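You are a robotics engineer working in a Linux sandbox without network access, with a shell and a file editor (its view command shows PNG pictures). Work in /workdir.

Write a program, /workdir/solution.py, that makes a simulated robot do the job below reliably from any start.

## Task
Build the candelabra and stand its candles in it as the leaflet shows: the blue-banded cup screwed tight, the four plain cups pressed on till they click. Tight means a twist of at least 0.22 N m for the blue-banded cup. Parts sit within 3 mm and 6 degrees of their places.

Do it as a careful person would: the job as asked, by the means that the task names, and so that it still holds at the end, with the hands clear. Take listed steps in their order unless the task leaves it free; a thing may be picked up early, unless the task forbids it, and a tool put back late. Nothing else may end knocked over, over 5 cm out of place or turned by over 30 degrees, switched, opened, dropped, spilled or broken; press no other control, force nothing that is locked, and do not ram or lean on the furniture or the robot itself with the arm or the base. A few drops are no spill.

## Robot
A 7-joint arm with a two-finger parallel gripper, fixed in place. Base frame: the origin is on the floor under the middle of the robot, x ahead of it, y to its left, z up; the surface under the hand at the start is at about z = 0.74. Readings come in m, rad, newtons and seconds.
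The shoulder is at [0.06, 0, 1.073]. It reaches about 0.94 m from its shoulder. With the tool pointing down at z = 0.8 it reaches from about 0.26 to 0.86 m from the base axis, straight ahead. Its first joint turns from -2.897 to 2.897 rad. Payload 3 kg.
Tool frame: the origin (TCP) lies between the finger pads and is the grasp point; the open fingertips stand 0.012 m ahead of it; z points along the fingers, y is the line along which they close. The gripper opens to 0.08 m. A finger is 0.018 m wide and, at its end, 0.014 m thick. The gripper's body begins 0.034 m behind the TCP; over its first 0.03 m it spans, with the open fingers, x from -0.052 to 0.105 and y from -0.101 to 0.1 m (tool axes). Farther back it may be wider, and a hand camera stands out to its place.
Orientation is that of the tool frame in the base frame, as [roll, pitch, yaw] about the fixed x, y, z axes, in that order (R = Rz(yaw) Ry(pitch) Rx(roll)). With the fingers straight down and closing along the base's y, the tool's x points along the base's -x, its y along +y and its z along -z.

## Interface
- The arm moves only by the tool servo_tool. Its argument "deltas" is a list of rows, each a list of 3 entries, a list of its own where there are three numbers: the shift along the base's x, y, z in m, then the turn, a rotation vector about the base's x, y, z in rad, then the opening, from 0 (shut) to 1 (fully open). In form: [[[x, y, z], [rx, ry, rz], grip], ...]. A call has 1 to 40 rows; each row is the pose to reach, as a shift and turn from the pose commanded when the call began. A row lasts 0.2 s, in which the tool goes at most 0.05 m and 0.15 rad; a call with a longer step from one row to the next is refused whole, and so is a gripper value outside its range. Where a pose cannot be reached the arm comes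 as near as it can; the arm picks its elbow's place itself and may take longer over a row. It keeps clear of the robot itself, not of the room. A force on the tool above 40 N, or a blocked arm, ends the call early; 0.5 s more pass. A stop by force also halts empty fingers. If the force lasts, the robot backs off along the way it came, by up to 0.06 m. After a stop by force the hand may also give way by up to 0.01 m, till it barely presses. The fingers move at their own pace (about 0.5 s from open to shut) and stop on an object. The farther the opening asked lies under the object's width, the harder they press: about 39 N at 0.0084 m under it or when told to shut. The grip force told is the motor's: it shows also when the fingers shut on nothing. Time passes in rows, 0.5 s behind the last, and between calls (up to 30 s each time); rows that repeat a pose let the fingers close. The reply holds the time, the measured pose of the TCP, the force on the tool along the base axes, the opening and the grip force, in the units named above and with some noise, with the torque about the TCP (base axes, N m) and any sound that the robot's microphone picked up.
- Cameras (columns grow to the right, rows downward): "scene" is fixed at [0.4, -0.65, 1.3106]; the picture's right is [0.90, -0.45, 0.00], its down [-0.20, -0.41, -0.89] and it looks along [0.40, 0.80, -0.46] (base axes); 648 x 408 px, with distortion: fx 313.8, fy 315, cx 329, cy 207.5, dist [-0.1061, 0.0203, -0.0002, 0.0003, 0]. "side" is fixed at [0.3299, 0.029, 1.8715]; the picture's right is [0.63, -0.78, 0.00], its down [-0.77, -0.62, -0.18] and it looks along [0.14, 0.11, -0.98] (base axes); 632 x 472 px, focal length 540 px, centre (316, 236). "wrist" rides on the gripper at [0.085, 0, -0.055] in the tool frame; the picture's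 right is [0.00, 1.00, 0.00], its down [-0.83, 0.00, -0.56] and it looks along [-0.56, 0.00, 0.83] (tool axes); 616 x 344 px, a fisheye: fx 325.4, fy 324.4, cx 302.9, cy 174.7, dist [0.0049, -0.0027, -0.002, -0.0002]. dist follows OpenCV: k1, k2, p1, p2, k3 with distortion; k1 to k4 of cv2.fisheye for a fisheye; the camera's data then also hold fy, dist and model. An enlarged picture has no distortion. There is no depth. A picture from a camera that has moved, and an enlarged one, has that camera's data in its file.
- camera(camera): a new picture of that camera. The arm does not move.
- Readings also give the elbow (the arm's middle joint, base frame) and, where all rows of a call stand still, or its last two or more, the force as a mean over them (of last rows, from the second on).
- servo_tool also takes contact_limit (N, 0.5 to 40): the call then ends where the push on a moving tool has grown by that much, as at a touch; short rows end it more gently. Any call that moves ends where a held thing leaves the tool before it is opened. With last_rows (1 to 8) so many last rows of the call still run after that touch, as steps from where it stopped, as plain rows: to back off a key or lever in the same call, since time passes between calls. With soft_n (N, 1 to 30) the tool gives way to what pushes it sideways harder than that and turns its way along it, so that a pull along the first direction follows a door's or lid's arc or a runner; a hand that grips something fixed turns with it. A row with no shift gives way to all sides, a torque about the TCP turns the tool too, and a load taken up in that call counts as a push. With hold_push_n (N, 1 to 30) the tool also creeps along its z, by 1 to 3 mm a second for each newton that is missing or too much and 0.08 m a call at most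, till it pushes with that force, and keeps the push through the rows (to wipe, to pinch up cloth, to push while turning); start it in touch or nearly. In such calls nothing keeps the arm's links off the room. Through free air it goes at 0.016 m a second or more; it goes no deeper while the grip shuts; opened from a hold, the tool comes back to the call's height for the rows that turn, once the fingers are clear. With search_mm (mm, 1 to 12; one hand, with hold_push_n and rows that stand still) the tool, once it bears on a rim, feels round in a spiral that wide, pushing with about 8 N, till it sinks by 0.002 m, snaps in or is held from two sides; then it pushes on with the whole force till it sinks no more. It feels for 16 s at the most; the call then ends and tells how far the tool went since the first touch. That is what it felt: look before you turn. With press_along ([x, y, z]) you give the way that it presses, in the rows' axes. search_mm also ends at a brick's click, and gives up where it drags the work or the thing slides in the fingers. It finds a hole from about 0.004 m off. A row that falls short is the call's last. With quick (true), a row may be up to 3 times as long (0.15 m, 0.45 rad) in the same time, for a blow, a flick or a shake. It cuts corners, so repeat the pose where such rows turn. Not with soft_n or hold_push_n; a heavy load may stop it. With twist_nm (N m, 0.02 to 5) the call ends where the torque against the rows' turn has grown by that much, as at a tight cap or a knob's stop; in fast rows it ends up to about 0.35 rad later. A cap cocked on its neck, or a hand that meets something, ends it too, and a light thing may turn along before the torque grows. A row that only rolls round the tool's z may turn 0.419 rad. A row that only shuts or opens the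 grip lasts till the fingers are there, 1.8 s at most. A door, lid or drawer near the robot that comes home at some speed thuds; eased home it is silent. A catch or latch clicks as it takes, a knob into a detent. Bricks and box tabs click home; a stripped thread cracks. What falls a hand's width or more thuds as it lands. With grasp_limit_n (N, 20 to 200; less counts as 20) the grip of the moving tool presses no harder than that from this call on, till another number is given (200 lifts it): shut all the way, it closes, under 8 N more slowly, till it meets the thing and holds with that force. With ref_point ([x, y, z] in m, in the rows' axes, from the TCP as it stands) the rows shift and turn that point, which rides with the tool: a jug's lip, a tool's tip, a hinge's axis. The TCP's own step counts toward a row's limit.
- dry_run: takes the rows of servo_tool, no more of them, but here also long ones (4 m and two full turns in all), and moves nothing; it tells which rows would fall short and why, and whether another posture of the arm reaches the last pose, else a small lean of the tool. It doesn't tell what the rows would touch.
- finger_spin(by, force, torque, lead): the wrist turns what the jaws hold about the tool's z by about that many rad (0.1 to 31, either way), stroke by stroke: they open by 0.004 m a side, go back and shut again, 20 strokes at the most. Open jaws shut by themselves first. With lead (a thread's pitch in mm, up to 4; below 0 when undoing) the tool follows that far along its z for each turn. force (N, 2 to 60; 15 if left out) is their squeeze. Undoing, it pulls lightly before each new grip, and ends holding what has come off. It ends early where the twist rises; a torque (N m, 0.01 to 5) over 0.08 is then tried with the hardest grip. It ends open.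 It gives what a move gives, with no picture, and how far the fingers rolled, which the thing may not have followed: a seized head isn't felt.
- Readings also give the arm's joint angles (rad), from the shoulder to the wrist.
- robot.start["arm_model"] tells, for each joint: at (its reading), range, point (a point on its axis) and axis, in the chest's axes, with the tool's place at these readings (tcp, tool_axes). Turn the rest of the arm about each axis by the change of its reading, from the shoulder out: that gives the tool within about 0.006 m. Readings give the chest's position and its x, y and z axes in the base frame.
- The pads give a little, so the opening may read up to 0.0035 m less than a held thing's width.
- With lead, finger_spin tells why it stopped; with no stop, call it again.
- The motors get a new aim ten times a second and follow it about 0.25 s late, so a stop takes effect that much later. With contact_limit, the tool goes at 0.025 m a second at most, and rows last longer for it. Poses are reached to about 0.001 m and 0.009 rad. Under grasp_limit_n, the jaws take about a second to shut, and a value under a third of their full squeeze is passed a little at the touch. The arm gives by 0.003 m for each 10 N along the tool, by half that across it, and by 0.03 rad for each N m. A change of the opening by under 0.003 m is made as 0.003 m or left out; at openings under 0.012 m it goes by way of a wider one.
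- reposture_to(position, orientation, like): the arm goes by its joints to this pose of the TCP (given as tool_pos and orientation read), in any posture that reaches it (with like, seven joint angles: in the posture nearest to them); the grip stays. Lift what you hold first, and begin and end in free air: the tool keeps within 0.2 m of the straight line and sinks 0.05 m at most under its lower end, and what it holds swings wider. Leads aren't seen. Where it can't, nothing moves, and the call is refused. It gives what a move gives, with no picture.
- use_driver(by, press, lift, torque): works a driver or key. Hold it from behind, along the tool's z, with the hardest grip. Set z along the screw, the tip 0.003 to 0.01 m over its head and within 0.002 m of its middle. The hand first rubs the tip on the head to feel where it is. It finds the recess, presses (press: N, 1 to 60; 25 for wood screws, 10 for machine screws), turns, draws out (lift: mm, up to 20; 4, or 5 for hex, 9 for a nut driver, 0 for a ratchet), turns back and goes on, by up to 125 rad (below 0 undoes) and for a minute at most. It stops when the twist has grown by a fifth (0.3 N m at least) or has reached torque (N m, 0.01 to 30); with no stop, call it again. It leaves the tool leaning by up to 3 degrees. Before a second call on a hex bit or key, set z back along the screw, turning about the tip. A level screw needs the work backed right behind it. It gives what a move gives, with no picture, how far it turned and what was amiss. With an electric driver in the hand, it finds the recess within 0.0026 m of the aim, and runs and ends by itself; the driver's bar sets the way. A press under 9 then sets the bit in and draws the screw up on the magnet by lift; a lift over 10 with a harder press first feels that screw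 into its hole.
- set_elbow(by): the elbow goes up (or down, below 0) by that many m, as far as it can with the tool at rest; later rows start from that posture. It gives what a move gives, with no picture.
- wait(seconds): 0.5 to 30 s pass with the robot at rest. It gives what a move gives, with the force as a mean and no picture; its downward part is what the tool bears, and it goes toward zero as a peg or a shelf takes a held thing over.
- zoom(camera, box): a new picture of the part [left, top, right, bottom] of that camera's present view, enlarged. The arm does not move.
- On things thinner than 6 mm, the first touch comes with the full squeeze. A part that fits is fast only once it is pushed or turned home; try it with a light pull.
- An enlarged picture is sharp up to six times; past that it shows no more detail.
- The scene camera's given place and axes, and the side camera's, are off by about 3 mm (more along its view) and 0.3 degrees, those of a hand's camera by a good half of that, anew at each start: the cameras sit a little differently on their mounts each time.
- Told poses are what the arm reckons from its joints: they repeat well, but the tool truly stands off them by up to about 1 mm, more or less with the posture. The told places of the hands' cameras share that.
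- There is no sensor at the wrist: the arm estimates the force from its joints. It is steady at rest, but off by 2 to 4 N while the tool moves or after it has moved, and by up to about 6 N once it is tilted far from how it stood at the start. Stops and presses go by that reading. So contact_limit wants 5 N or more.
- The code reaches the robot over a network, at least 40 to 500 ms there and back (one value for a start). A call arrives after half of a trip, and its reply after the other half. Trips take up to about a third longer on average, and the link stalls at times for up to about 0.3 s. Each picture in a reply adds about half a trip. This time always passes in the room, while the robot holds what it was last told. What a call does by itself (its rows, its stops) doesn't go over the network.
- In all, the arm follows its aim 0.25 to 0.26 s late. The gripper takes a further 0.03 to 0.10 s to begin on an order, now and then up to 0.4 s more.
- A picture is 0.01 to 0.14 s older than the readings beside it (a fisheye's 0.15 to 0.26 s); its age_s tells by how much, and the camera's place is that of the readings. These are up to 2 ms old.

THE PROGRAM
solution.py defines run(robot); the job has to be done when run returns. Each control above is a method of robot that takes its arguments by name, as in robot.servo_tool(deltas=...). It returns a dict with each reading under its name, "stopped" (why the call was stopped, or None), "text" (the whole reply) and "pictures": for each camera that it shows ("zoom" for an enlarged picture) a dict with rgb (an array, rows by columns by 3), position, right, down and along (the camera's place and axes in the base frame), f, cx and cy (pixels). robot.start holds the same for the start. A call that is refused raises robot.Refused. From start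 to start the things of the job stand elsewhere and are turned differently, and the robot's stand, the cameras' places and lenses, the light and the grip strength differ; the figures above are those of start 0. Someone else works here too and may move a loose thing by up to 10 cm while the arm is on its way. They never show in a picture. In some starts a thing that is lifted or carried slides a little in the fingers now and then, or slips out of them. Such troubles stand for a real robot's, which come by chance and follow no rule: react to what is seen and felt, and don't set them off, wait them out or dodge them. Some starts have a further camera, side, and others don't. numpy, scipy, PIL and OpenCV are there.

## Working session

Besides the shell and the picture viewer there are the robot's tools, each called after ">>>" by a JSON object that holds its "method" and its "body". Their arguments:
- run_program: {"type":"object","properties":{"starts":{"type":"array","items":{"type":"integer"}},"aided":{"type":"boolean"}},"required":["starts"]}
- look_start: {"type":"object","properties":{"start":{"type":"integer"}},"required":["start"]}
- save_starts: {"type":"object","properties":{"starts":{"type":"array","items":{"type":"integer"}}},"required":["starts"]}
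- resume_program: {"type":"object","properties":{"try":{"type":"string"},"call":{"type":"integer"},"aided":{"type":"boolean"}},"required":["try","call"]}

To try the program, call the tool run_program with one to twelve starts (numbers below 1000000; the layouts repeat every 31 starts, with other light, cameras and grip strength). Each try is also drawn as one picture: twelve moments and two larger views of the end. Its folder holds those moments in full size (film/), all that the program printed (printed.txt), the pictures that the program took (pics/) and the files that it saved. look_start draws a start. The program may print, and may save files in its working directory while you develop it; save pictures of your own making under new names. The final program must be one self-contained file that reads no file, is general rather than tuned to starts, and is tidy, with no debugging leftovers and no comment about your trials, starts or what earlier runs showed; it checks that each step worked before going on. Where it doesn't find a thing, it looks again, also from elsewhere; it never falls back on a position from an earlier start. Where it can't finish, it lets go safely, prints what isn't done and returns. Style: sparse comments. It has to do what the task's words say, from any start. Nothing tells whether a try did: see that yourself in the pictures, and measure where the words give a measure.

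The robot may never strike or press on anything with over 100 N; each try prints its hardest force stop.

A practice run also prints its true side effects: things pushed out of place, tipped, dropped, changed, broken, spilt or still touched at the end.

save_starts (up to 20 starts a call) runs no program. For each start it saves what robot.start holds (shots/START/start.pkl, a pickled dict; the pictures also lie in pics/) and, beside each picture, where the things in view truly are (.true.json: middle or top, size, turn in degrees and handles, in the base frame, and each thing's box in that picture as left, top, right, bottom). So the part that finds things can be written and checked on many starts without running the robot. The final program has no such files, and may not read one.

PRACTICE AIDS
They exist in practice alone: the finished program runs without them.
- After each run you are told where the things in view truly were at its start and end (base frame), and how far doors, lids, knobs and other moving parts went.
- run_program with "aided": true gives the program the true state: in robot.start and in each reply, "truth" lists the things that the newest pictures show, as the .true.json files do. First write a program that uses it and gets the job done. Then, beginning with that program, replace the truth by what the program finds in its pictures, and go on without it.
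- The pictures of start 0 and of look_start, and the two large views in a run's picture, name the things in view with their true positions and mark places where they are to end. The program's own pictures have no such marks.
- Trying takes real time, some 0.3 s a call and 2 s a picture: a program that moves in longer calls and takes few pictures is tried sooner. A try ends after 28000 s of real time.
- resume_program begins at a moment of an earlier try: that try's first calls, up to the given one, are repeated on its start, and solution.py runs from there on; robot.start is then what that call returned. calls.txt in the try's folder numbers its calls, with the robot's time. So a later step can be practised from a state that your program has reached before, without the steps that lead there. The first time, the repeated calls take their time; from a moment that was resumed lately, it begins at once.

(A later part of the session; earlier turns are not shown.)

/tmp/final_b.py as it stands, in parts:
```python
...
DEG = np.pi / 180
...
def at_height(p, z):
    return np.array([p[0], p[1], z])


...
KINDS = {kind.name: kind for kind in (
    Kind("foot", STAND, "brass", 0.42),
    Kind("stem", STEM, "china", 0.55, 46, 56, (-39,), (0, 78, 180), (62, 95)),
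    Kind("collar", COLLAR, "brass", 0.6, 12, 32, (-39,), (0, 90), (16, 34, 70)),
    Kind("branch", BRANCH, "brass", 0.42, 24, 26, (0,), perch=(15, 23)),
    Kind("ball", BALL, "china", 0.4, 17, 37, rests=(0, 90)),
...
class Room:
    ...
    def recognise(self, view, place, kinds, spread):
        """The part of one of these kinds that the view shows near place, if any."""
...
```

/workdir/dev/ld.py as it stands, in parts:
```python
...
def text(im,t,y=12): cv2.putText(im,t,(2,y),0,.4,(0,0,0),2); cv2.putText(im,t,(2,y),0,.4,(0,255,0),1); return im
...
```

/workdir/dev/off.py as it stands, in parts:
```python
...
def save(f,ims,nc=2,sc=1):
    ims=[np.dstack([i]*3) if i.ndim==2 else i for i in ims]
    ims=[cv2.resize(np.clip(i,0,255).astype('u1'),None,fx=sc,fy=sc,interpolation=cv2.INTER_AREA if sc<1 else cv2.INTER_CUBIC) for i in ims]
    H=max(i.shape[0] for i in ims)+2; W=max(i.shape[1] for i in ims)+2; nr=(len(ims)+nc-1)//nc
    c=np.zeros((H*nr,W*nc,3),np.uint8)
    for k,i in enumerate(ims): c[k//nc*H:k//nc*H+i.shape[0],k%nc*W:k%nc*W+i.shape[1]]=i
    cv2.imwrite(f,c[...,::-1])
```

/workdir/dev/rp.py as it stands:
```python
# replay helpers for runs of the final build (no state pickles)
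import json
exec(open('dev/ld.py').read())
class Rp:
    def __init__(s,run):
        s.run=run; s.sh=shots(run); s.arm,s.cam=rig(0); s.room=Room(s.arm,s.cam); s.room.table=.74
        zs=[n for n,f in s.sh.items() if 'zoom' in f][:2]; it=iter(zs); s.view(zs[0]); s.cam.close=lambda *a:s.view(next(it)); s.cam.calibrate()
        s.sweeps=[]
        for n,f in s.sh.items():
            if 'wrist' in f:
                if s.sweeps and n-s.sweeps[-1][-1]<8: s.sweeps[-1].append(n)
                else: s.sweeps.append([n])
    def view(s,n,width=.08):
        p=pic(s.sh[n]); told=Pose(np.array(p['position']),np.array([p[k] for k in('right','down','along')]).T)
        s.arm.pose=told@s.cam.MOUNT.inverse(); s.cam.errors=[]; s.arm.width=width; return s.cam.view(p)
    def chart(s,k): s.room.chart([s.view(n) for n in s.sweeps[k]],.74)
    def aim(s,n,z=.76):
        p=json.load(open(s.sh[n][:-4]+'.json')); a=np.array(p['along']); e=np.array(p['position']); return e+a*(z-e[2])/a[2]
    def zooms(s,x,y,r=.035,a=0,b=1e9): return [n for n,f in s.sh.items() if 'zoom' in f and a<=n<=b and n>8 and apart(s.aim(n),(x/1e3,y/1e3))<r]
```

>>> {"method": "run_program", "body": {"starts": [31000,72702,241098,620015]}}

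```text
start 31000: the program ran to its end; ended at 2273 s after 1078 calls; force stops 0; side effects: none; picture: runs/047_start31000/film.png
truly, at the start (base frame, m): candelabra foot middle [0.506, 0.229, 0.834], turned 52.0 degrees; china stem middle [0.679, -0.179, 0.775], turned -27.0 degrees; brass collar middle [0.274, 0.164, 0.747], turned -10.0 degrees; four-armed branch middle [0.582, 0.012, 0.765], turned -48.0 degrees; china ball middle [0.428, 0.095, 0.756], turned 6.0 degrees; drip pan middle [0.175, 0.404, 0.765], turned -45.0 degrees; blue taper candle middle [0.793, 0.054, 0.796], turned -48.0 degrees; drip pan middle [0.237, 0.343, 0.765], turned -45.0 degrees; blue taper candle middle [0.828, 0.014, 0.796], turned -48.0 degrees; drip pan middle [0.298, 0.281, 0.765], turned -45.0 degrees; blue taper candle middle [0.863, -0.025, 0.796], turned -48.0 degrees; drip pan middle [0.261, 0.429, 0.765], turned -45.0 degrees; blue taper candle middle [0.722, 0.133, 0.796], turned -48.0 degrees; drip pan middle [0.323, 0.367, 0.765], turned -45.0 degrees; cream taper candle middle [0.757, 0.093, 0.796], turned -48.0 degrees; plain brass cup middle [0.383, 0.588, 0.754], turned 131.0 degrees
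truly, at the end (base frame, m): candelabra foot middle [0.506, 0.229, 0.834], turned 53.0 degrees; china stem middle [0.505, 0.229, 0.803], turned -29.0 degrees; brass collar middle [0.506, 0.229, 0.845], turned -13.0 degrees; four-armed branch middle [0.506, 0.229, 0.861], turned -17.0 degrees; china ball middle [0.506, 0.229, 0.898], turned 2.0 degrees; drip pan middle [0.422, 0.255, 0.877], turned -40.0 degrees; blue taper candle middle [0.422, 0.255, 0.943], turned -43.0 degrees; drip pan middle [0.48, 0.145, 0.877], turned -11.0 degrees; blue taper candle middle [0.532, 0.313, 0.943], turned -45.0 degrees; drip pan middle [0.589, 0.204, 0.877], turned -53.0 degrees; blue taper candle middle [0.59, 0.204, 0.943], turned -42.0 degrees; drip pan middle [0.532, 0.314, 0.877], turned -86.0 degrees; blue taper candle middle [0.481, 0.145, 0.943], turned -44.0 degrees; drip pan middle [0.506, 0.229, 0.919], turned -47.0 degrees; cream taper candle middle [0.506, 0.229, 0.985], turned -51.0 degrees; plain brass cup middle [0.422, 0.255, 0.895], turned -161.0 degrees
Trouble: the blue-banded cup is no longer where it was
Trouble: no blue-banded cup was found
The candelabra is built and its candles stand.

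start 72702: the program ran to its end; ended at 1642 s after 731 calls; force stops 0; side effects: none; picture: runs/047_start72702/film.png
truly, at the start (base frame, m): candelabra foot middle [0.506, 0.34, 0.834], turned -115.0 degrees; china stem middle [0.69, -0.086, 0.775], turned -89.0 degrees; brass collar middle [0.119, 0.399, 0.747], turned -65.0 degrees; four-armed branch middle [0.585, 0.12, 0.765], turned -52.0 degrees; china ball middle [0.325, 0.278, 0.756], turned -44.0 degrees; drip pan middle [0.139, 0.504, 0.765], turned -44.0 degrees; blue taper candle middle [0.759, 0.171, 0.796], turned -43.0 degrees; drip pan middle [0.201, 0.443, 0.765], turned -44.0 degrees; blue taper candle middle [0.798, 0.135, 0.796], turned -43.0 degrees; drip pan middle [0.264, 0.382, 0.765], turned -44.0 degrees; blue taper candle middle [0.837, 0.099, 0.796], turned -43.0 degrees; drip pan middle [0.224, 0.529, 0.765], turned -44.0 degrees; blue taper candle middle [0.682, 0.243, 0.796], turned -43.0 degrees; drip pan middle [0.287, 0.468, 0.765], turned -44.0 degrees; cream taper candle middle [0.72, 0.207, 0.796], turned -43.0 degrees; plain brass cup middle [0.36, 0.647, 0.754], turned 146.0 degrees
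truly, at the end (base frame, m): candelabra foot middle [0.507, 0.34, 0.834], turned -115.0 degrees; china stem middle [0.507, 0.341, 0.803], turned -82.0 degrees; brass collar middle [0.507, 0.341, 0.845], turned -58.0 degrees; four-armed branch middle [0.507, 0.341, 0.861], turned -7.0 degrees; china ball middle [0.506, 0.34, 0.898], turned -44.0 degrees; drip pan middle [0.507, 0.341, 0.919], turned -37.0 degrees; blue taper candle middle [0.419, 0.352, 0.943], turned -43.0 degrees; drip pan middle [0.419, 0.352, 0.877], turned -90.0 degrees; blue taper candle middle [0.517, 0.428, 0.943], turned -44.0 degrees; drip pan middle [0.594, 0.329, 0.877], turned -53.0 degrees; blue taper candle middle [0.594, 0.33, 0.943], turned -41.0 degrees; drip pan middle [0.518, 0.428, 0.877], turned -31.0 degrees; blue taper candle middle [0.495, 0.254, 0.943], turned -42.0 degrees; drip pan middle [0.496, 0.253, 0.877], turned -28.0 degrees; cream taper candle middle [0.506, 0.34, 0.985], turned -35.0 degrees; plain brass cup middle [0.496, 0.253, 0.895], turned -166.0 degrees
Trouble: the part slipped out of the fingers
The candelabra is built and its candles stand.

start 241098: the program ran to its end; ended at 1725 s after 744 calls; force stops 0; side effects: none; picture: runs/047_start241098/film.png
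truly, at the start (base frame, m): candelabra foot middle [0.528, 0.374, 0.834], turned 61.0 degrees; china stem middle [0.915, 0.266, 0.775], turned -99.0 degrees; brass collar middle [0.334, 0.234, 0.747], turned 180.0 degrees; four-armed branch middle [0.605, 0.077, 0.765], turned 104.0 degrees; china ball middle [0.443, 0.239, 0.756], turned -165.0 degrees; drip pan middle [0.127, 0.528, 0.765], turned -46.0 degrees; blue taper candle middle [0.773, 0.183, 0.796], turned -43.0 degrees; drip pan middle [0.188, 0.466, 0.765], turned -46.0 degrees; blue taper candle middle [0.812, 0.146, 0.796], turned -43.0 degrees; drip pan middle [0.249, 0.404, 0.765], turned -46.0 degrees; blue taper candle middle [0.85, 0.11, 0.796], turned -43.0 degrees; drip pan middle [0.213, 0.552, 0.765], turned -46.0 degrees; blue taper candle middle [0.696, 0.256, 0.796], turned -43.0 degrees; drip pan middle [0.275, 0.489, 0.765], turned -46.0 degrees; cream taper candle middle [0.735, 0.219, 0.796], turned -43.0 degrees; plain brass cup middle [0.201, 0.351, 0.754], turned 177.0 degrees
truly, at the end (base frame, m): candelabra foot middle [0.528, 0.374, 0.834], turned 60.0 degrees; china stem middle [0.529, 0.374, 0.803], turned -100.0 degrees; brass collar middle [0.528, 0.374, 0.845], turned 173.0 degrees; four-armed branch middle [0.528, 0.374, 0.861], turned 83.0 degrees; china ball middle [0.529, 0.375, 0.898], turned -162.0 degrees; drip pan middle [0.518, 0.286, 0.877], turned -14.0 degrees; blue taper candle middle [0.539, 0.461, 0.943], turned -45.0 degrees; drip pan middle [0.616, 0.363, 0.877], turned -87.0 degrees; blue taper candle middle [0.616, 0.363, 0.943], turned -40.0 degrees; drip pan middle [0.528, 0.374, 0.919], turned -53.0 degrees; blue taper candle middle [0.518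, 0.286, 0.943], turned -42.0 degrees; drip pan middle [0.539, 0.461, 0.877], turned -17.0 degrees; blue taper candle middle [0.441, 0.384, 0.943], turned -43.0 degrees; drip pan middle [0.441, 0.384, 0.877], turned -75.0 degrees; cream taper candle middle [0.528, 0.374, 0.985], turned -50.0 degrees; plain brass cup middle [0.539, 0.461, 0.895], turned -150.0 degrees
The candelabra is built and its candles stand.

start 620015: the program ran to its end; ended at 1938 s after 883 calls; force stops 0; side effects: none; picture: runs/047_start620015/film.png
truly, at the start (base frame, m): candelabra foot middle [0.569, 0.352, 0.834], turned -140.0 degrees; china stem middle [0.758, -0.064, 0.775], turned -59.0 degrees; brass collar middle [0.273, 0.256, 0.747], turned 86.0 degrees; four-armed branch middle [0.647, 0.053, 0.765], turned 0.0 degrees; china ball middle [0.486, 0.222, 0.756], turned 134.0 degrees; drip pan middle [0.175, 0.475, 0.765], turned -45.0 degrees; blue taper candle middle [0.803, 0.157, 0.796], turned -50.0 degrees; drip pan middle [0.237, 0.414, 0.765], turned -45.0 degrees; blue taper candle middle [0.837, 0.117, 0.796], turned -50.0 degrees; drip pan middle [0.298, 0.352, 0.765], turned -45.0 degrees; blue taper candle middle [0.872, 0.077, 0.796], turned -50.0 degrees; drip pan middle [0.261, 0.5, 0.765], turned -45.0 degrees; blue taper candle middle [0.734, 0.238, 0.796], turned -50.0 degrees; drip pan middle [0.323, 0.438, 0.765], turned -45.0 degrees; cream taper candle middle [0.769, 0.198, 0.796], turned -50.0 degrees; plain brass cup middle [0.118, 0.516, 0.755], turned -87.0 degrees
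truly, at the end (base frame, m): candelabra foot middle [0.57, 0.352, 0.834], turned -141.0 degrees; china stem middle [0.569, 0.351, 0.803], turned -55.0 degrees; brass collar middle [0.57, 0.352, 0.845], turned 87.0 degrees; four-armed branch middle [0.57, 0.352, 0.861], turned -11.0 degrees; china ball middle [0.57, 0.351, 0.898], turned 130.0 degrees; drip pan middle [0.57, 0.352, 0.919], turned -41.0 degrees; blue taper candle middle [0.656, 0.335, 0.943], turned -36.0 degrees; drip pan middle [0.588, 0.438, 0.877], turned 25.0 degrees; blue taper candle middle [0.587, 0.438, 0.943], turned -55.0 degrees; drip pan middle [0.553, 0.266, 0.877], turned -142.0 degrees; blue taper candle middle [0.483, 0.369, 0.943], turned -54.0 degrees; drip pan middle [0.657, 0.335, 0.877], turned -1.0 degrees; blue taper candle middle [0.553, 0.266, 0.943], turned -52.0 degrees; drip pan middle [0.484, 0.369, 0.877], turned -49.0 degrees; cream taper candle middle [0.57, 0.352, 0.985], turned -45.0 degrees; plain brass cup middle [0.553, 0.266, 0.895], turned -116.0 degrees
Trouble: the plain cup is no longer where it was
Trouble: the part slipped out of the fingers
Trouble: the part slipped out of the fingers
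The candelabra is built and its candles stand.
```

```bash
cd /workdir; cat > dev/t9.py <<'E'
exec(open('dev/rp.py').read())
r=Rp('047_start31000'); print([(s[0],s[-1]) for s in r.sweeps]); r.chart(0); room=r.room; K=KINDS['blue-banded cup']
ims=[]; first=r.sweeps[1][0]
n=max(n for n,f in r.sh.items() if n<first-8 and 'zoom' in f); pre=[n for n in r.sh if first-22<n<first]; print(pre)
for n in pre: v=r.view(n); ims.append(text(cv2.resize(v.rgb,(260,260),interpolation=cv2.INTER_AREA),'%d %s'%(n,(r.aim(n)*1e3).round()[:2])))
old=r.aim(pre[-2]); 
for n in r.zooms(old[0]*1e3,old[1]*1e3,.13,first,r.sweeps[-1][-1]+120):
    v=r.view(n); p=room.recognise(v,at_height(r.aim(n),0),[K],.018); print(n,(r.aim(n)*1e3).round(),p and ((p.centre*1e3).round(),round(p.pose.lean/DEG)))
    if p and len(ims)<10: ims.append(text(cv2.resize(v.rgb,(260,260),interpolation=cv2.INTER_AREA),'%d'%n))
save('pics/t.png',ims,5)
E
timeout 560 python dev/t9.py
```

```text
[(9, 69), (366, 426), (496, 574)]
[345, 346, 354, 357, 362]
438 [182. 550. 760.] (array([176., 554., 758.]), 66)
589 [186. 552. 760.] (array([176., 553., 756.]), 67)
661 [152. 580. 760.] (array([146., 602., 758.]), 82)
```

```bash
cd /workdir && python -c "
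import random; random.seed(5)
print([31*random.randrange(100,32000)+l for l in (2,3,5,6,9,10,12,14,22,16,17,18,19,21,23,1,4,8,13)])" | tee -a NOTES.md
```

```text
[635843, 262573, 756591, 367294, 810845, 704454, 960454, 857908, 754686, 665431, 939999, 541526, 32569, 856737, 476090, 791307, 961345, 256068, 662328]
```

>>> {"method": "run_program", "body": {"starts": [635843,262573,756591,367294]}}

```text
start 635843: the program ran to its end; ended at 1520 s after 670 calls; force stops 0; side effects: none; picture: runs/048_start635843/film.png
truly, at the start (base frame, m): candelabra foot middle [0.537, 0.437, 0.834], turned -7.0 degrees; china stem middle [0.716, -0.009, 0.775], turned 73.0 degrees; brass collar middle [0.384, 0.384, 0.747], turned 120.0 degrees; four-armed branch middle [0.612, 0.159, 0.765], turned 0.0 degrees; china ball middle [0.429, 0.285, 0.756], turned 168.0 degrees; drip pan middle [0.138, 0.597, 0.765], turned -52.0 degrees; blue taper candle middle [0.76, 0.288, 0.796], turned -35.0 degrees; drip pan middle [0.192, 0.529, 0.765], turned -52.0 degrees; blue taper candle middle [0.803, 0.258, 0.796], turned -35.0 degrees; drip pan middle [0.246, 0.461, 0.765], turned -52.0 degrees; blue taper candle middle [0.847, 0.228, 0.796], turned -35.0 degrees; drip pan middle [0.226, 0.612, 0.765], turned -52.0 degrees; blue taper candle middle [0.672, 0.348, 0.796], turned -35.0 degrees; drip pan middle [0.281, 0.543, 0.765], turned -52.0 degrees; cream taper candle middle [0.716, 0.318, 0.796], turned -35.0 degrees; plain brass cup middle [0.405, 0.461, 0.754], turned 172.0 degrees
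truly, at the end (base frame, m): candelabra foot middle [0.538, 0.437, 0.834], turned -7.0 degrees; china stem middle [0.537, 0.436, 0.803], turned 71.0 degrees; brass collar middle [0.538, 0.437, 0.845], turned 109.0 degrees; four-armed branch middle [0.537, 0.437, 0.861], turned -2.0 degrees; china ball middle [0.537, 0.437, 0.898], turned 166.0 degrees; drip pan middle [0.537, 0.437, 0.919], turned -54.0 degrees; blue taper candle middle [0.626, 0.433, 0.943], turned -27.0 degrees; drip pan middle [0.542, 0.526, 0.877], turned 41.0 degrees; blue taper candle middle [0.45, 0.441, 0.943], turned -31.0 degrees; drip pan middle [0.534, 0.35, 0.877], turned 0.0 degrees; blue taper candle middle [0.534, 0.35, 0.943], turned -28.0 degrees; drip pan middle [0.626, 0.433, 0.877], turned -15.0 degrees; blue taper candle middle [0.541, 0.525, 0.943], turned -32.0 degrees; drip pan middle [0.45, 0.441, 0.877], turned -33.0 degrees; cream taper candle middle [0.538, 0.437, 0.985], turned -37.0 degrees; plain brass cup middle [0.625, 0.433, 0.895], turned -164.0 degrees
The candelabra is built and its candles stand.

start 262573: the program ran to its end; ended at 1807 s after 875 calls; force stops 0; side effects: none; picture: runs/048_start262573/film.png
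truly, at the start (base frame, m): candelabra foot middle [0.45, 0.397, 0.834], turned -30.0 degrees; china stem middle [0.829, 0.267, 0.775], turned -103.0 degrees; brass collar middle [-0.004, 0.515, 0.747], turned -138.0 degrees; four-armed branch middle [0.511, 0.167, 0.765], turned -127.0 degrees; china ball middle [0.333, 0.31, 0.756], turned 43.0 degrees; drip pan middle [0.069, 0.581, 0.765], turned -45.0 degrees; blue taper candle middle [0.689, 0.244, 0.796], turned -45.0 degrees; drip pan middle [0.131, 0.52, 0.765], turned -45.0 degrees; blue taper candle middle [0.727, 0.206, 0.796], turned -45.0 degrees; drip pan middle [0.192, 0.458, 0.765], turned -45.0 degrees; blue taper candle middle [0.764, 0.169, 0.796], turned -45.0 degrees; drip pan middle [0.155, 0.606, 0.765], turned -45.0 degrees; blue taper candle middle [0.614, 0.319, 0.796], turned -45.0 degrees; drip pan middle [0.217, 0.544, 0.765], turned -45.0 degrees; cream taper candle middle [0.652, 0.281, 0.796], turned -45.0 degrees; plain brass cup middle [0.155, 0.691, 0.762], turned 106.0 degrees
truly, at the end (base frame, m): candelabra foot middle [0.45, 0.397, 0.834], turned -30.0 degrees; china stem middle [0.449, 0.397, 0.803], turned -132.0 degrees; brass collar middle [0.45, 0.397, 0.845], turned -138.0 degrees; four-armed branch middle [0.45, 0.397, 0.861], turned -90.0 degrees; china ball middle [0.451, 0.397, 0.898], turned 36.0 degrees; drip pan middle [0.449, 0.485, 0.877], turned -69.0 degrees; blue taper candle middle [0.451, 0.309, 0.943], turned -52.0 degrees; drip pan middle [0.362, 0.396, 0.877], turned -68.0 degrees; blue taper candle middle [0.362, 0.396, 0.943], turned -52.0 degrees; drip pan middle [0.451, 0.397, 0.919], turned -45.0 degrees; blue taper candle middle [0.45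, 0.485, 0.943], turned -39.0 degrees; drip pan middle [0.45, 0.309, 0.877], turned -7.0 degrees; blue taper candle middle [0.538, 0.397, 0.943], turned -50.0 degrees; drip pan middle [0.538, 0.397, 0.877], turned -81.0 degrees; cream taper candle middle [0.451, 0.397, 0.985], turned -45.0 degrees; plain brass cup middle [0.538, 0.397, 0.895], turned 69.0 degrees
Trouble: the plain cup is no longer where it was
Trouble: the plain cup cannot be gripped
The candelabra is built and its candles stand.

start 756591: the program ran to its end; ended at 1670 s after 795 calls; force stops 0; side effects: none; picture: runs/048_start756591/film.png
truly, at the start (base frame, m): candelabra foot middle [0.69, -0.112, 0.834], turned -168.0 degrees; china stem middle [0.553, -0.53, 0.775], turned -20.0 degrees; brass collar middle [0.802, -0.166, 0.747], turned 96.0 degrees; four-armed branch middle [0.549, -0.344, 0.765], turned 111.0 degrees; china ball middle [0.518, -0.162, 0.756], turned 16.0 degrees; drip pan middle [0.591, 0.244, 0.765], turned -86.0 degrees; blue taper candle middle [0.751, -0.387, 0.796], turned -99.0 degrees; drip pan middle [0.597, 0.157, 0.765], turned -86.0 degrees; blue taper candle middle [0.742, -0.439, 0.796], turned -99.0 degrees; drip pan middle [0.603, 0.07, 0.765], turned -86.0 degrees; blue taper candle middle [0.734, -0.491, 0.796], turned -99.0 degrees; drip pan middle [0.672, 0.206, 0.765], turned -86.0 degrees; blue taper candle middle [0.768, -0.282, 0.796], turned -99.0 degrees; drip pan middle [0.678, 0.118, 0.765], turned -86.0 degrees; cream taper candle middle [0.76, -0.334, 0.796], turned -99.0 degrees; plain brass cup middle [0.59, 0.344, 0.754], turned 67.0 degrees
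truly, at the end (base frame, m): candelabra foot middle [0.69, -0.113, 0.834], turned -168.0 degrees; china stem middle [0.69, -0.112, 0.803], turned -15.0 degrees; brass collar middle [0.69, -0.112, 0.845], turned 29.0 degrees; four-armed branch middle [0.69, -0.113, 0.861], turned 125.0 degrees; china ball middle [0.69, -0.112, 0.898], turned 14.0 degrees; drip pan middle [0.689, -0.112, 0.919], turned -81.0 degrees; blue taper candle middle [0.64, -0.04, 0.943], turned -89.0 degrees; drip pan middle [0.64, -0.04, 0.877], turned -60.0 degrees; blue taper candle middle [0.617, -0.162, 0.943], turned -101.0 degrees; drip pan middle [0.74, -0.185, 0.877], turned -72.0 degrees; blue taper candle middle [0.74, -0.185, 0.943], turned -100.0 degrees; drip pan middle [0.763, -0.063, 0.877], turned -137.0 degrees; blue taper candle middle [0.762, -0.063, 0.943], turned -75.0 degrees; drip pan middle [0.618, -0.163, 0.877], turned -73.0 degrees; cream taper candle middle [0.69, -0.112, 0.985], turned -95.0 degrees; plain brass cup middle [0.64, -0.04, 0.895], turned 147.0 degrees
Trouble: the fingers missed the collar
The candelabra is built and its candles stand.

start 367294: the program ran to its end; ended at 1546 s after 689 calls; force stops 0; side effects: none; picture: runs/048_start367294/film.png
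truly, at the start (base frame, m): candelabra foot middle [0.6, 0.462, 0.834], turned 105.0 degrees; china stem middle [0.766, 0.005, 0.775], turned 0.0 degrees; brass collar middle [0.425, 0.405, 0.747], turned -71.0 degrees; four-armed branch middle [0.638, 0.149, 0.765], turned -156.0 degrees; china ball middle [0.468, 0.345, 0.756], turned 47.0 degrees; drip pan middle [0.179, 0.594, 0.765], turned -45.0 degrees; blue taper candle middle [0.8, 0.242, 0.796], turned -47.0 degrees; drip pan middle [0.24, 0.532, 0.765], turned -45.0 degrees; blue taper candle middle [0.836, 0.203, 0.796], turned -47.0 degrees; drip pan middle [0.301, 0.47, 0.765], turned -45.0 degrees; blue taper candle middle [0.872, 0.164, 0.796], turned -47.0 degrees; drip pan middle [0.264, 0.618, 0.765], turned -45.0 degrees; blue taper candle middle [0.728, 0.32, 0.796], turned -47.0 degrees; drip pan middle [0.326, 0.555, 0.765], turned -45.0 degrees; cream taper candle middle [0.764, 0.281, 0.796], turned -47.0 degrees; plain brass cup middle [0.293, 0.677, 0.762], turned 150.0 degrees
truly, at the end (base frame, m): candelabra foot middle [0.6, 0.462, 0.834], turned 106.0 degrees; china stem middle [0.6, 0.462, 0.803], turned -2.0 degrees; brass collar middle [0.6, 0.462, 0.845], turned -75.0 degrees; four-armed branch middle [0.6, 0.462, 0.861], turned 177.0 degrees; china ball middle [0.599, 0.462, 0.898], turned 51.0 degrees; drip pan middle [0.6, 0.462, 0.919], turned -48.0 degrees; blue taper candle middle [0.688, 0.457, 0.943], turned -27.0 degrees; drip pan middle [0.596, 0.374, 0.877], turned -19.0 degrees; blue taper candle middle [0.605, 0.55, 0.943], turned -32.0 degrees; drip pan middle [0.688, 0.457, 0.877], turned -9.0 degrees; blue taper candle middle [0.595, 0.374, 0.943],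 turned -43.0 degrees; drip pan middle [0.605, 0.549, 0.877], turned -90.0 degrees; blue taper candle middle [0.512, 0.467, 0.943], turned -47.0 degrees; drip pan middle [0.513, 0.467, 0.877], turned -45.0 degrees; cream taper candle middle [0.6, 0.462, 0.985], turned -48.0 degrees; plain brass cup middle [0.512, 0.467, 0.895], turned 47.0 degrees
The candelabra is built and its candles stand.
```

```bash
cd /workdir && cmp solution.py /tmp/final_b.py && echo same && python -c "import ast,sys; ast.parse(open('solution.py').read()); print('parses')" && wc -l solution.py && grep -nE "open\(|pickle|truth|imwrite|np\.load|np\.save|\.json" solution.py; grep -nE "^\s*#" solution.py | head -60; ls -d runs/* 2>/dev/null | tail; ls
```

```text
same
parses
1994 solution.py
runs/046_start30
runs/046_start51
runs/047_start241098
runs/047_start31000
runs/047_start620015
runs/047_start72702
runs/048_start262573
runs/048_start367294
runs/048_start635843
runs/048_start756591
__pycache__
build.sh
dev
pics
runs
shots
solution.py
src
start0
```

```bash
cd /workdir && cat dev/ends.py; ls runs | grep -E "^04[5-8]"; ls runs/046_start28 runs/046_start28/film; ls runs/046_start28/pics | tail -8; for r in runs/04[5-8]_*; do echo "== $r"; tail -n 2 $r/printed.txt; done
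```

```text
import sys,glob,cv2,numpy as np
ims=[]
for run in sys.argv[1:]:
    f=sorted(glob.glob(f'runs/{run}/pics/*_zoom.png'),key=lambda f:int(f.split('/')[-1].split('_')[0]))[-1]
    im=cv2.resize(cv2.imread(f),(380,380),interpolation=cv2.INTER_AREA); cv2.putText(im,run,(4,18),0,.6,(0,0,0),3); cv2.putText(im,run,(4,18),0,.6,(0,255,0),1); ims.append(im)
cv2.imwrite('pics/t.png',np.hstack(ims))
045_start24
045_start25
045_start26
045_start27
046_start28
046_start29
046_start30
046_start51
047_start241098
047_start31000
047_start620015
047_start72702
048_start262573
048_start367294
048_start635843
048_start756591
runs/046_start28:
calls.txt
film
film.png
pics
printed.txt
solution.py

runs/046_start28/film:
00_0s.png
01_36s.png
02_98s.png
03_154s.png
04_229s.png
05_317s.png
06_500s.png
07_721s.png
08_902s.png
09_1056s.png
10_1302s.png
11_1486s.png
738_zoom.json
738_zoom.png
742_zoom.json
742_zoom.png
745_zoom.json
745_zoom.png
748_zoom.json
748_zoom.png
== runs/045_start24
Trouble: the part slipped out of the fingers
The candelabra is built and its candles stand.
== runs/045_start25
The candelabra is built and its candles stand.
== runs/045_start26
Trouble: the part slipped out of the fingers
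The candelabra is built and its candles stand.
== runs/045_start27
The candelabra is built and its candles stand.
== runs/046_start28
Trouble: the part slipped out of the fingers
The candelabra is built and its candles stand.
== runs/046_start29
Trouble: the stem is no longer where it was
The candelabra is built and its candles stand.
== runs/046_start30
Trouble: the plain cup is no longer where it was
The candelabra is built and its candles stand.
== runs/046_start51
Trouble: the part slipped out of the fingers
The candelabra is built and its candles stand.
== runs/047_start241098
The candelabra is built and its candles stand.
== runs/047_start31000
Trouble: no blue-banded cup was found
The candelabra is built and its candles stand.
== runs/047_start620015
Trouble: the part slipped out of the fingers
The candelabra is built and its candles stand.
== runs/047_start72702
Trouble: the part slipped out of the fingers
The candelabra is built and its candles stand.
== runs/048_start262573
Trouble: the plain cup cannot be gripped
The candelabra is built and its candles stand.
== runs/048_start367294
The candelabra is built and its candles stand.
== runs/048_start635843
The candelabra is built and its candles stand.
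== runs/048_start756591
Trouble: the fingers missed the collar
The candelabra is built and its candles stand.
```

```bash
cd /workdir && python - <<'E'
import glob,cv2,numpy as np
runs=sorted(r.split('/')[-1] for r in glob.glob('runs/04[6-8]_*'))
ims=[]
for run in runs:
    f=sorted(glob.glob(f'runs/{run}/pics/*_zoom.png'),key=lambda f:int(f.split('/')[-1].split('_')[0]))[-1]
    im=cv2.resize(cv2.imread(f),(400,400),interpolation=cv2.INTER_AREA)
    cv2.putText(im,run,(4,18),0,.6,(0,0,0),3); cv2.putText(im,run,(4,18),0,.6,(0,255,0),1); ims.append(im)
cv2.imwrite('pics/ends12.png',np.vstack([np.hstack(ims[i:i+4]) for i in (0,4,8)]))
E
for r in runs/04[5-8]_*; do cmp -s $r/solution.py solution.py && echo -n "same " || echo -n "DIFF "; done; echo; cat runs/04[5-8]_*/printed.txt | sort | uniq -c
```

```text
same same same same same same same same same same same same same same same same 
     16 The candelabra is built and its candles stand.
      1 Trouble: no blue-banded cup was found
      1 Trouble: the blue-banded cup is no longer where it was
      1 Trouble: the fingers missed the collar
     12 Trouble: the part slipped out of the fingers
      1 Trouble: the plain cup cannot be gripped
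      3 Trouble: the plain cup is no longer where it was
      2 Trouble: the stem is no longer where it was
```

View /workdir/pics/ends12.png

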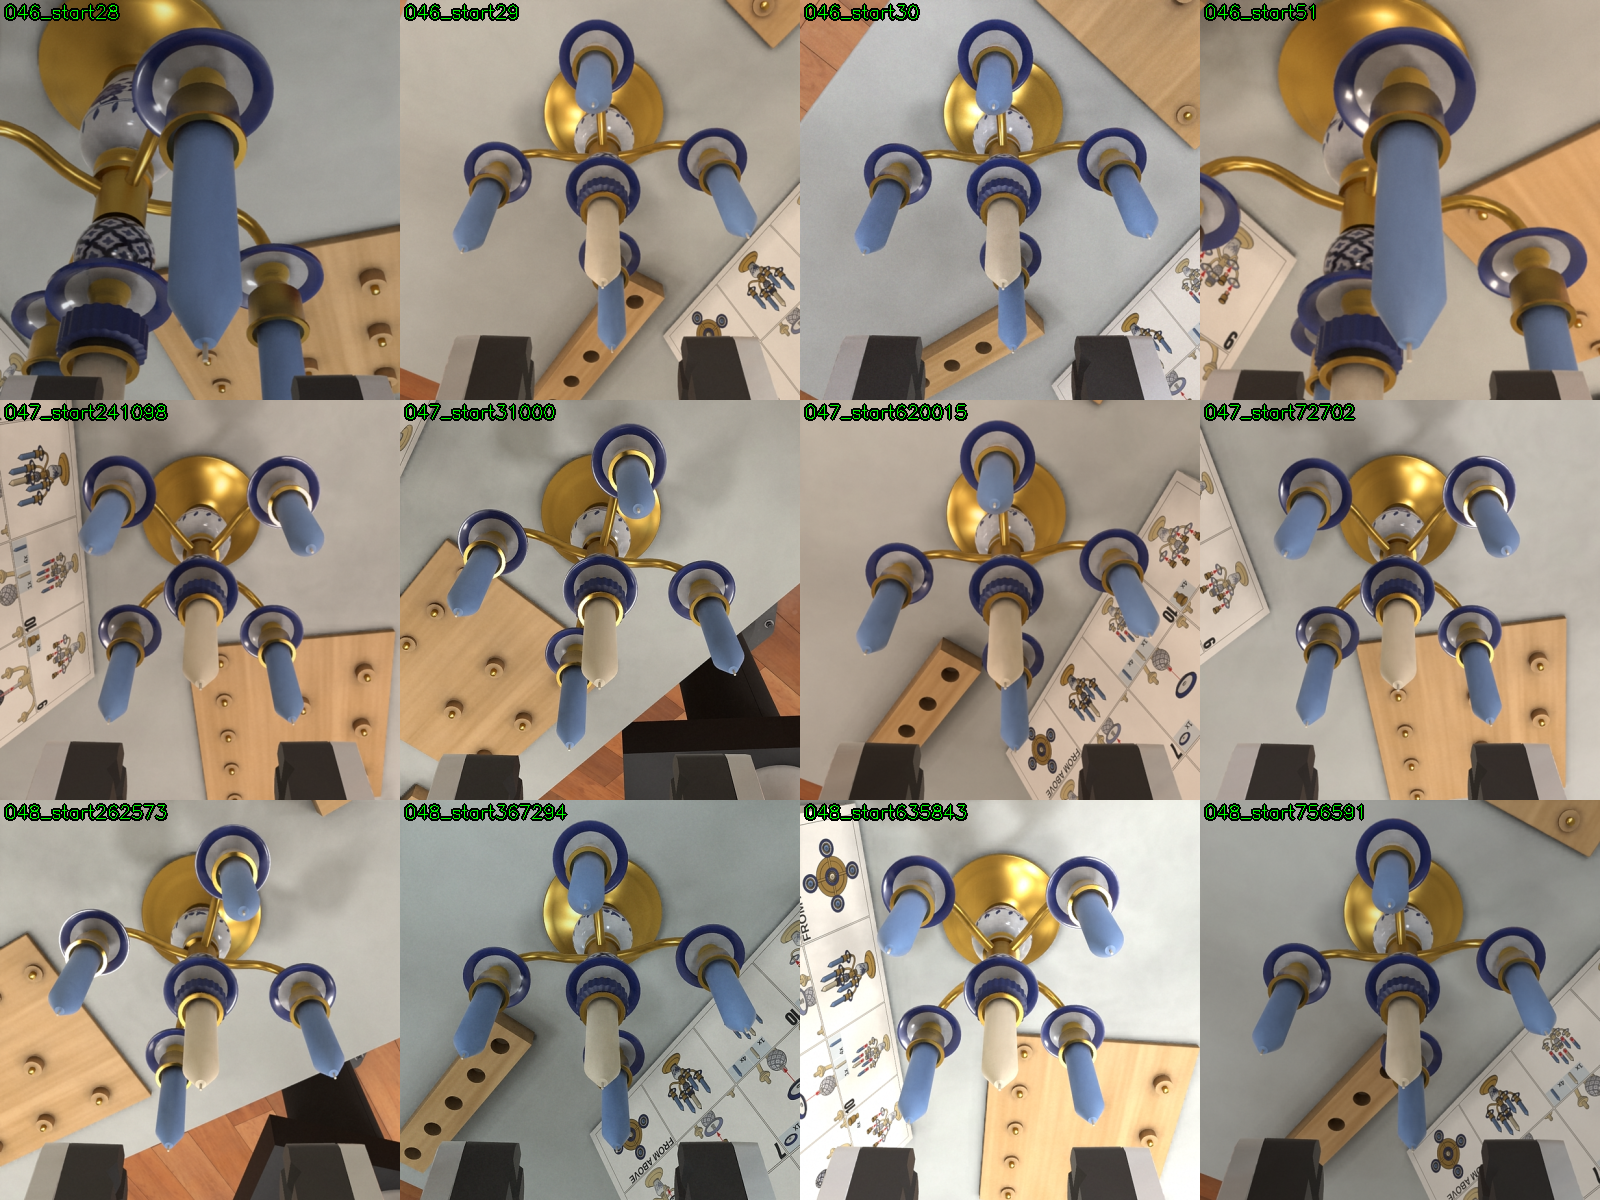

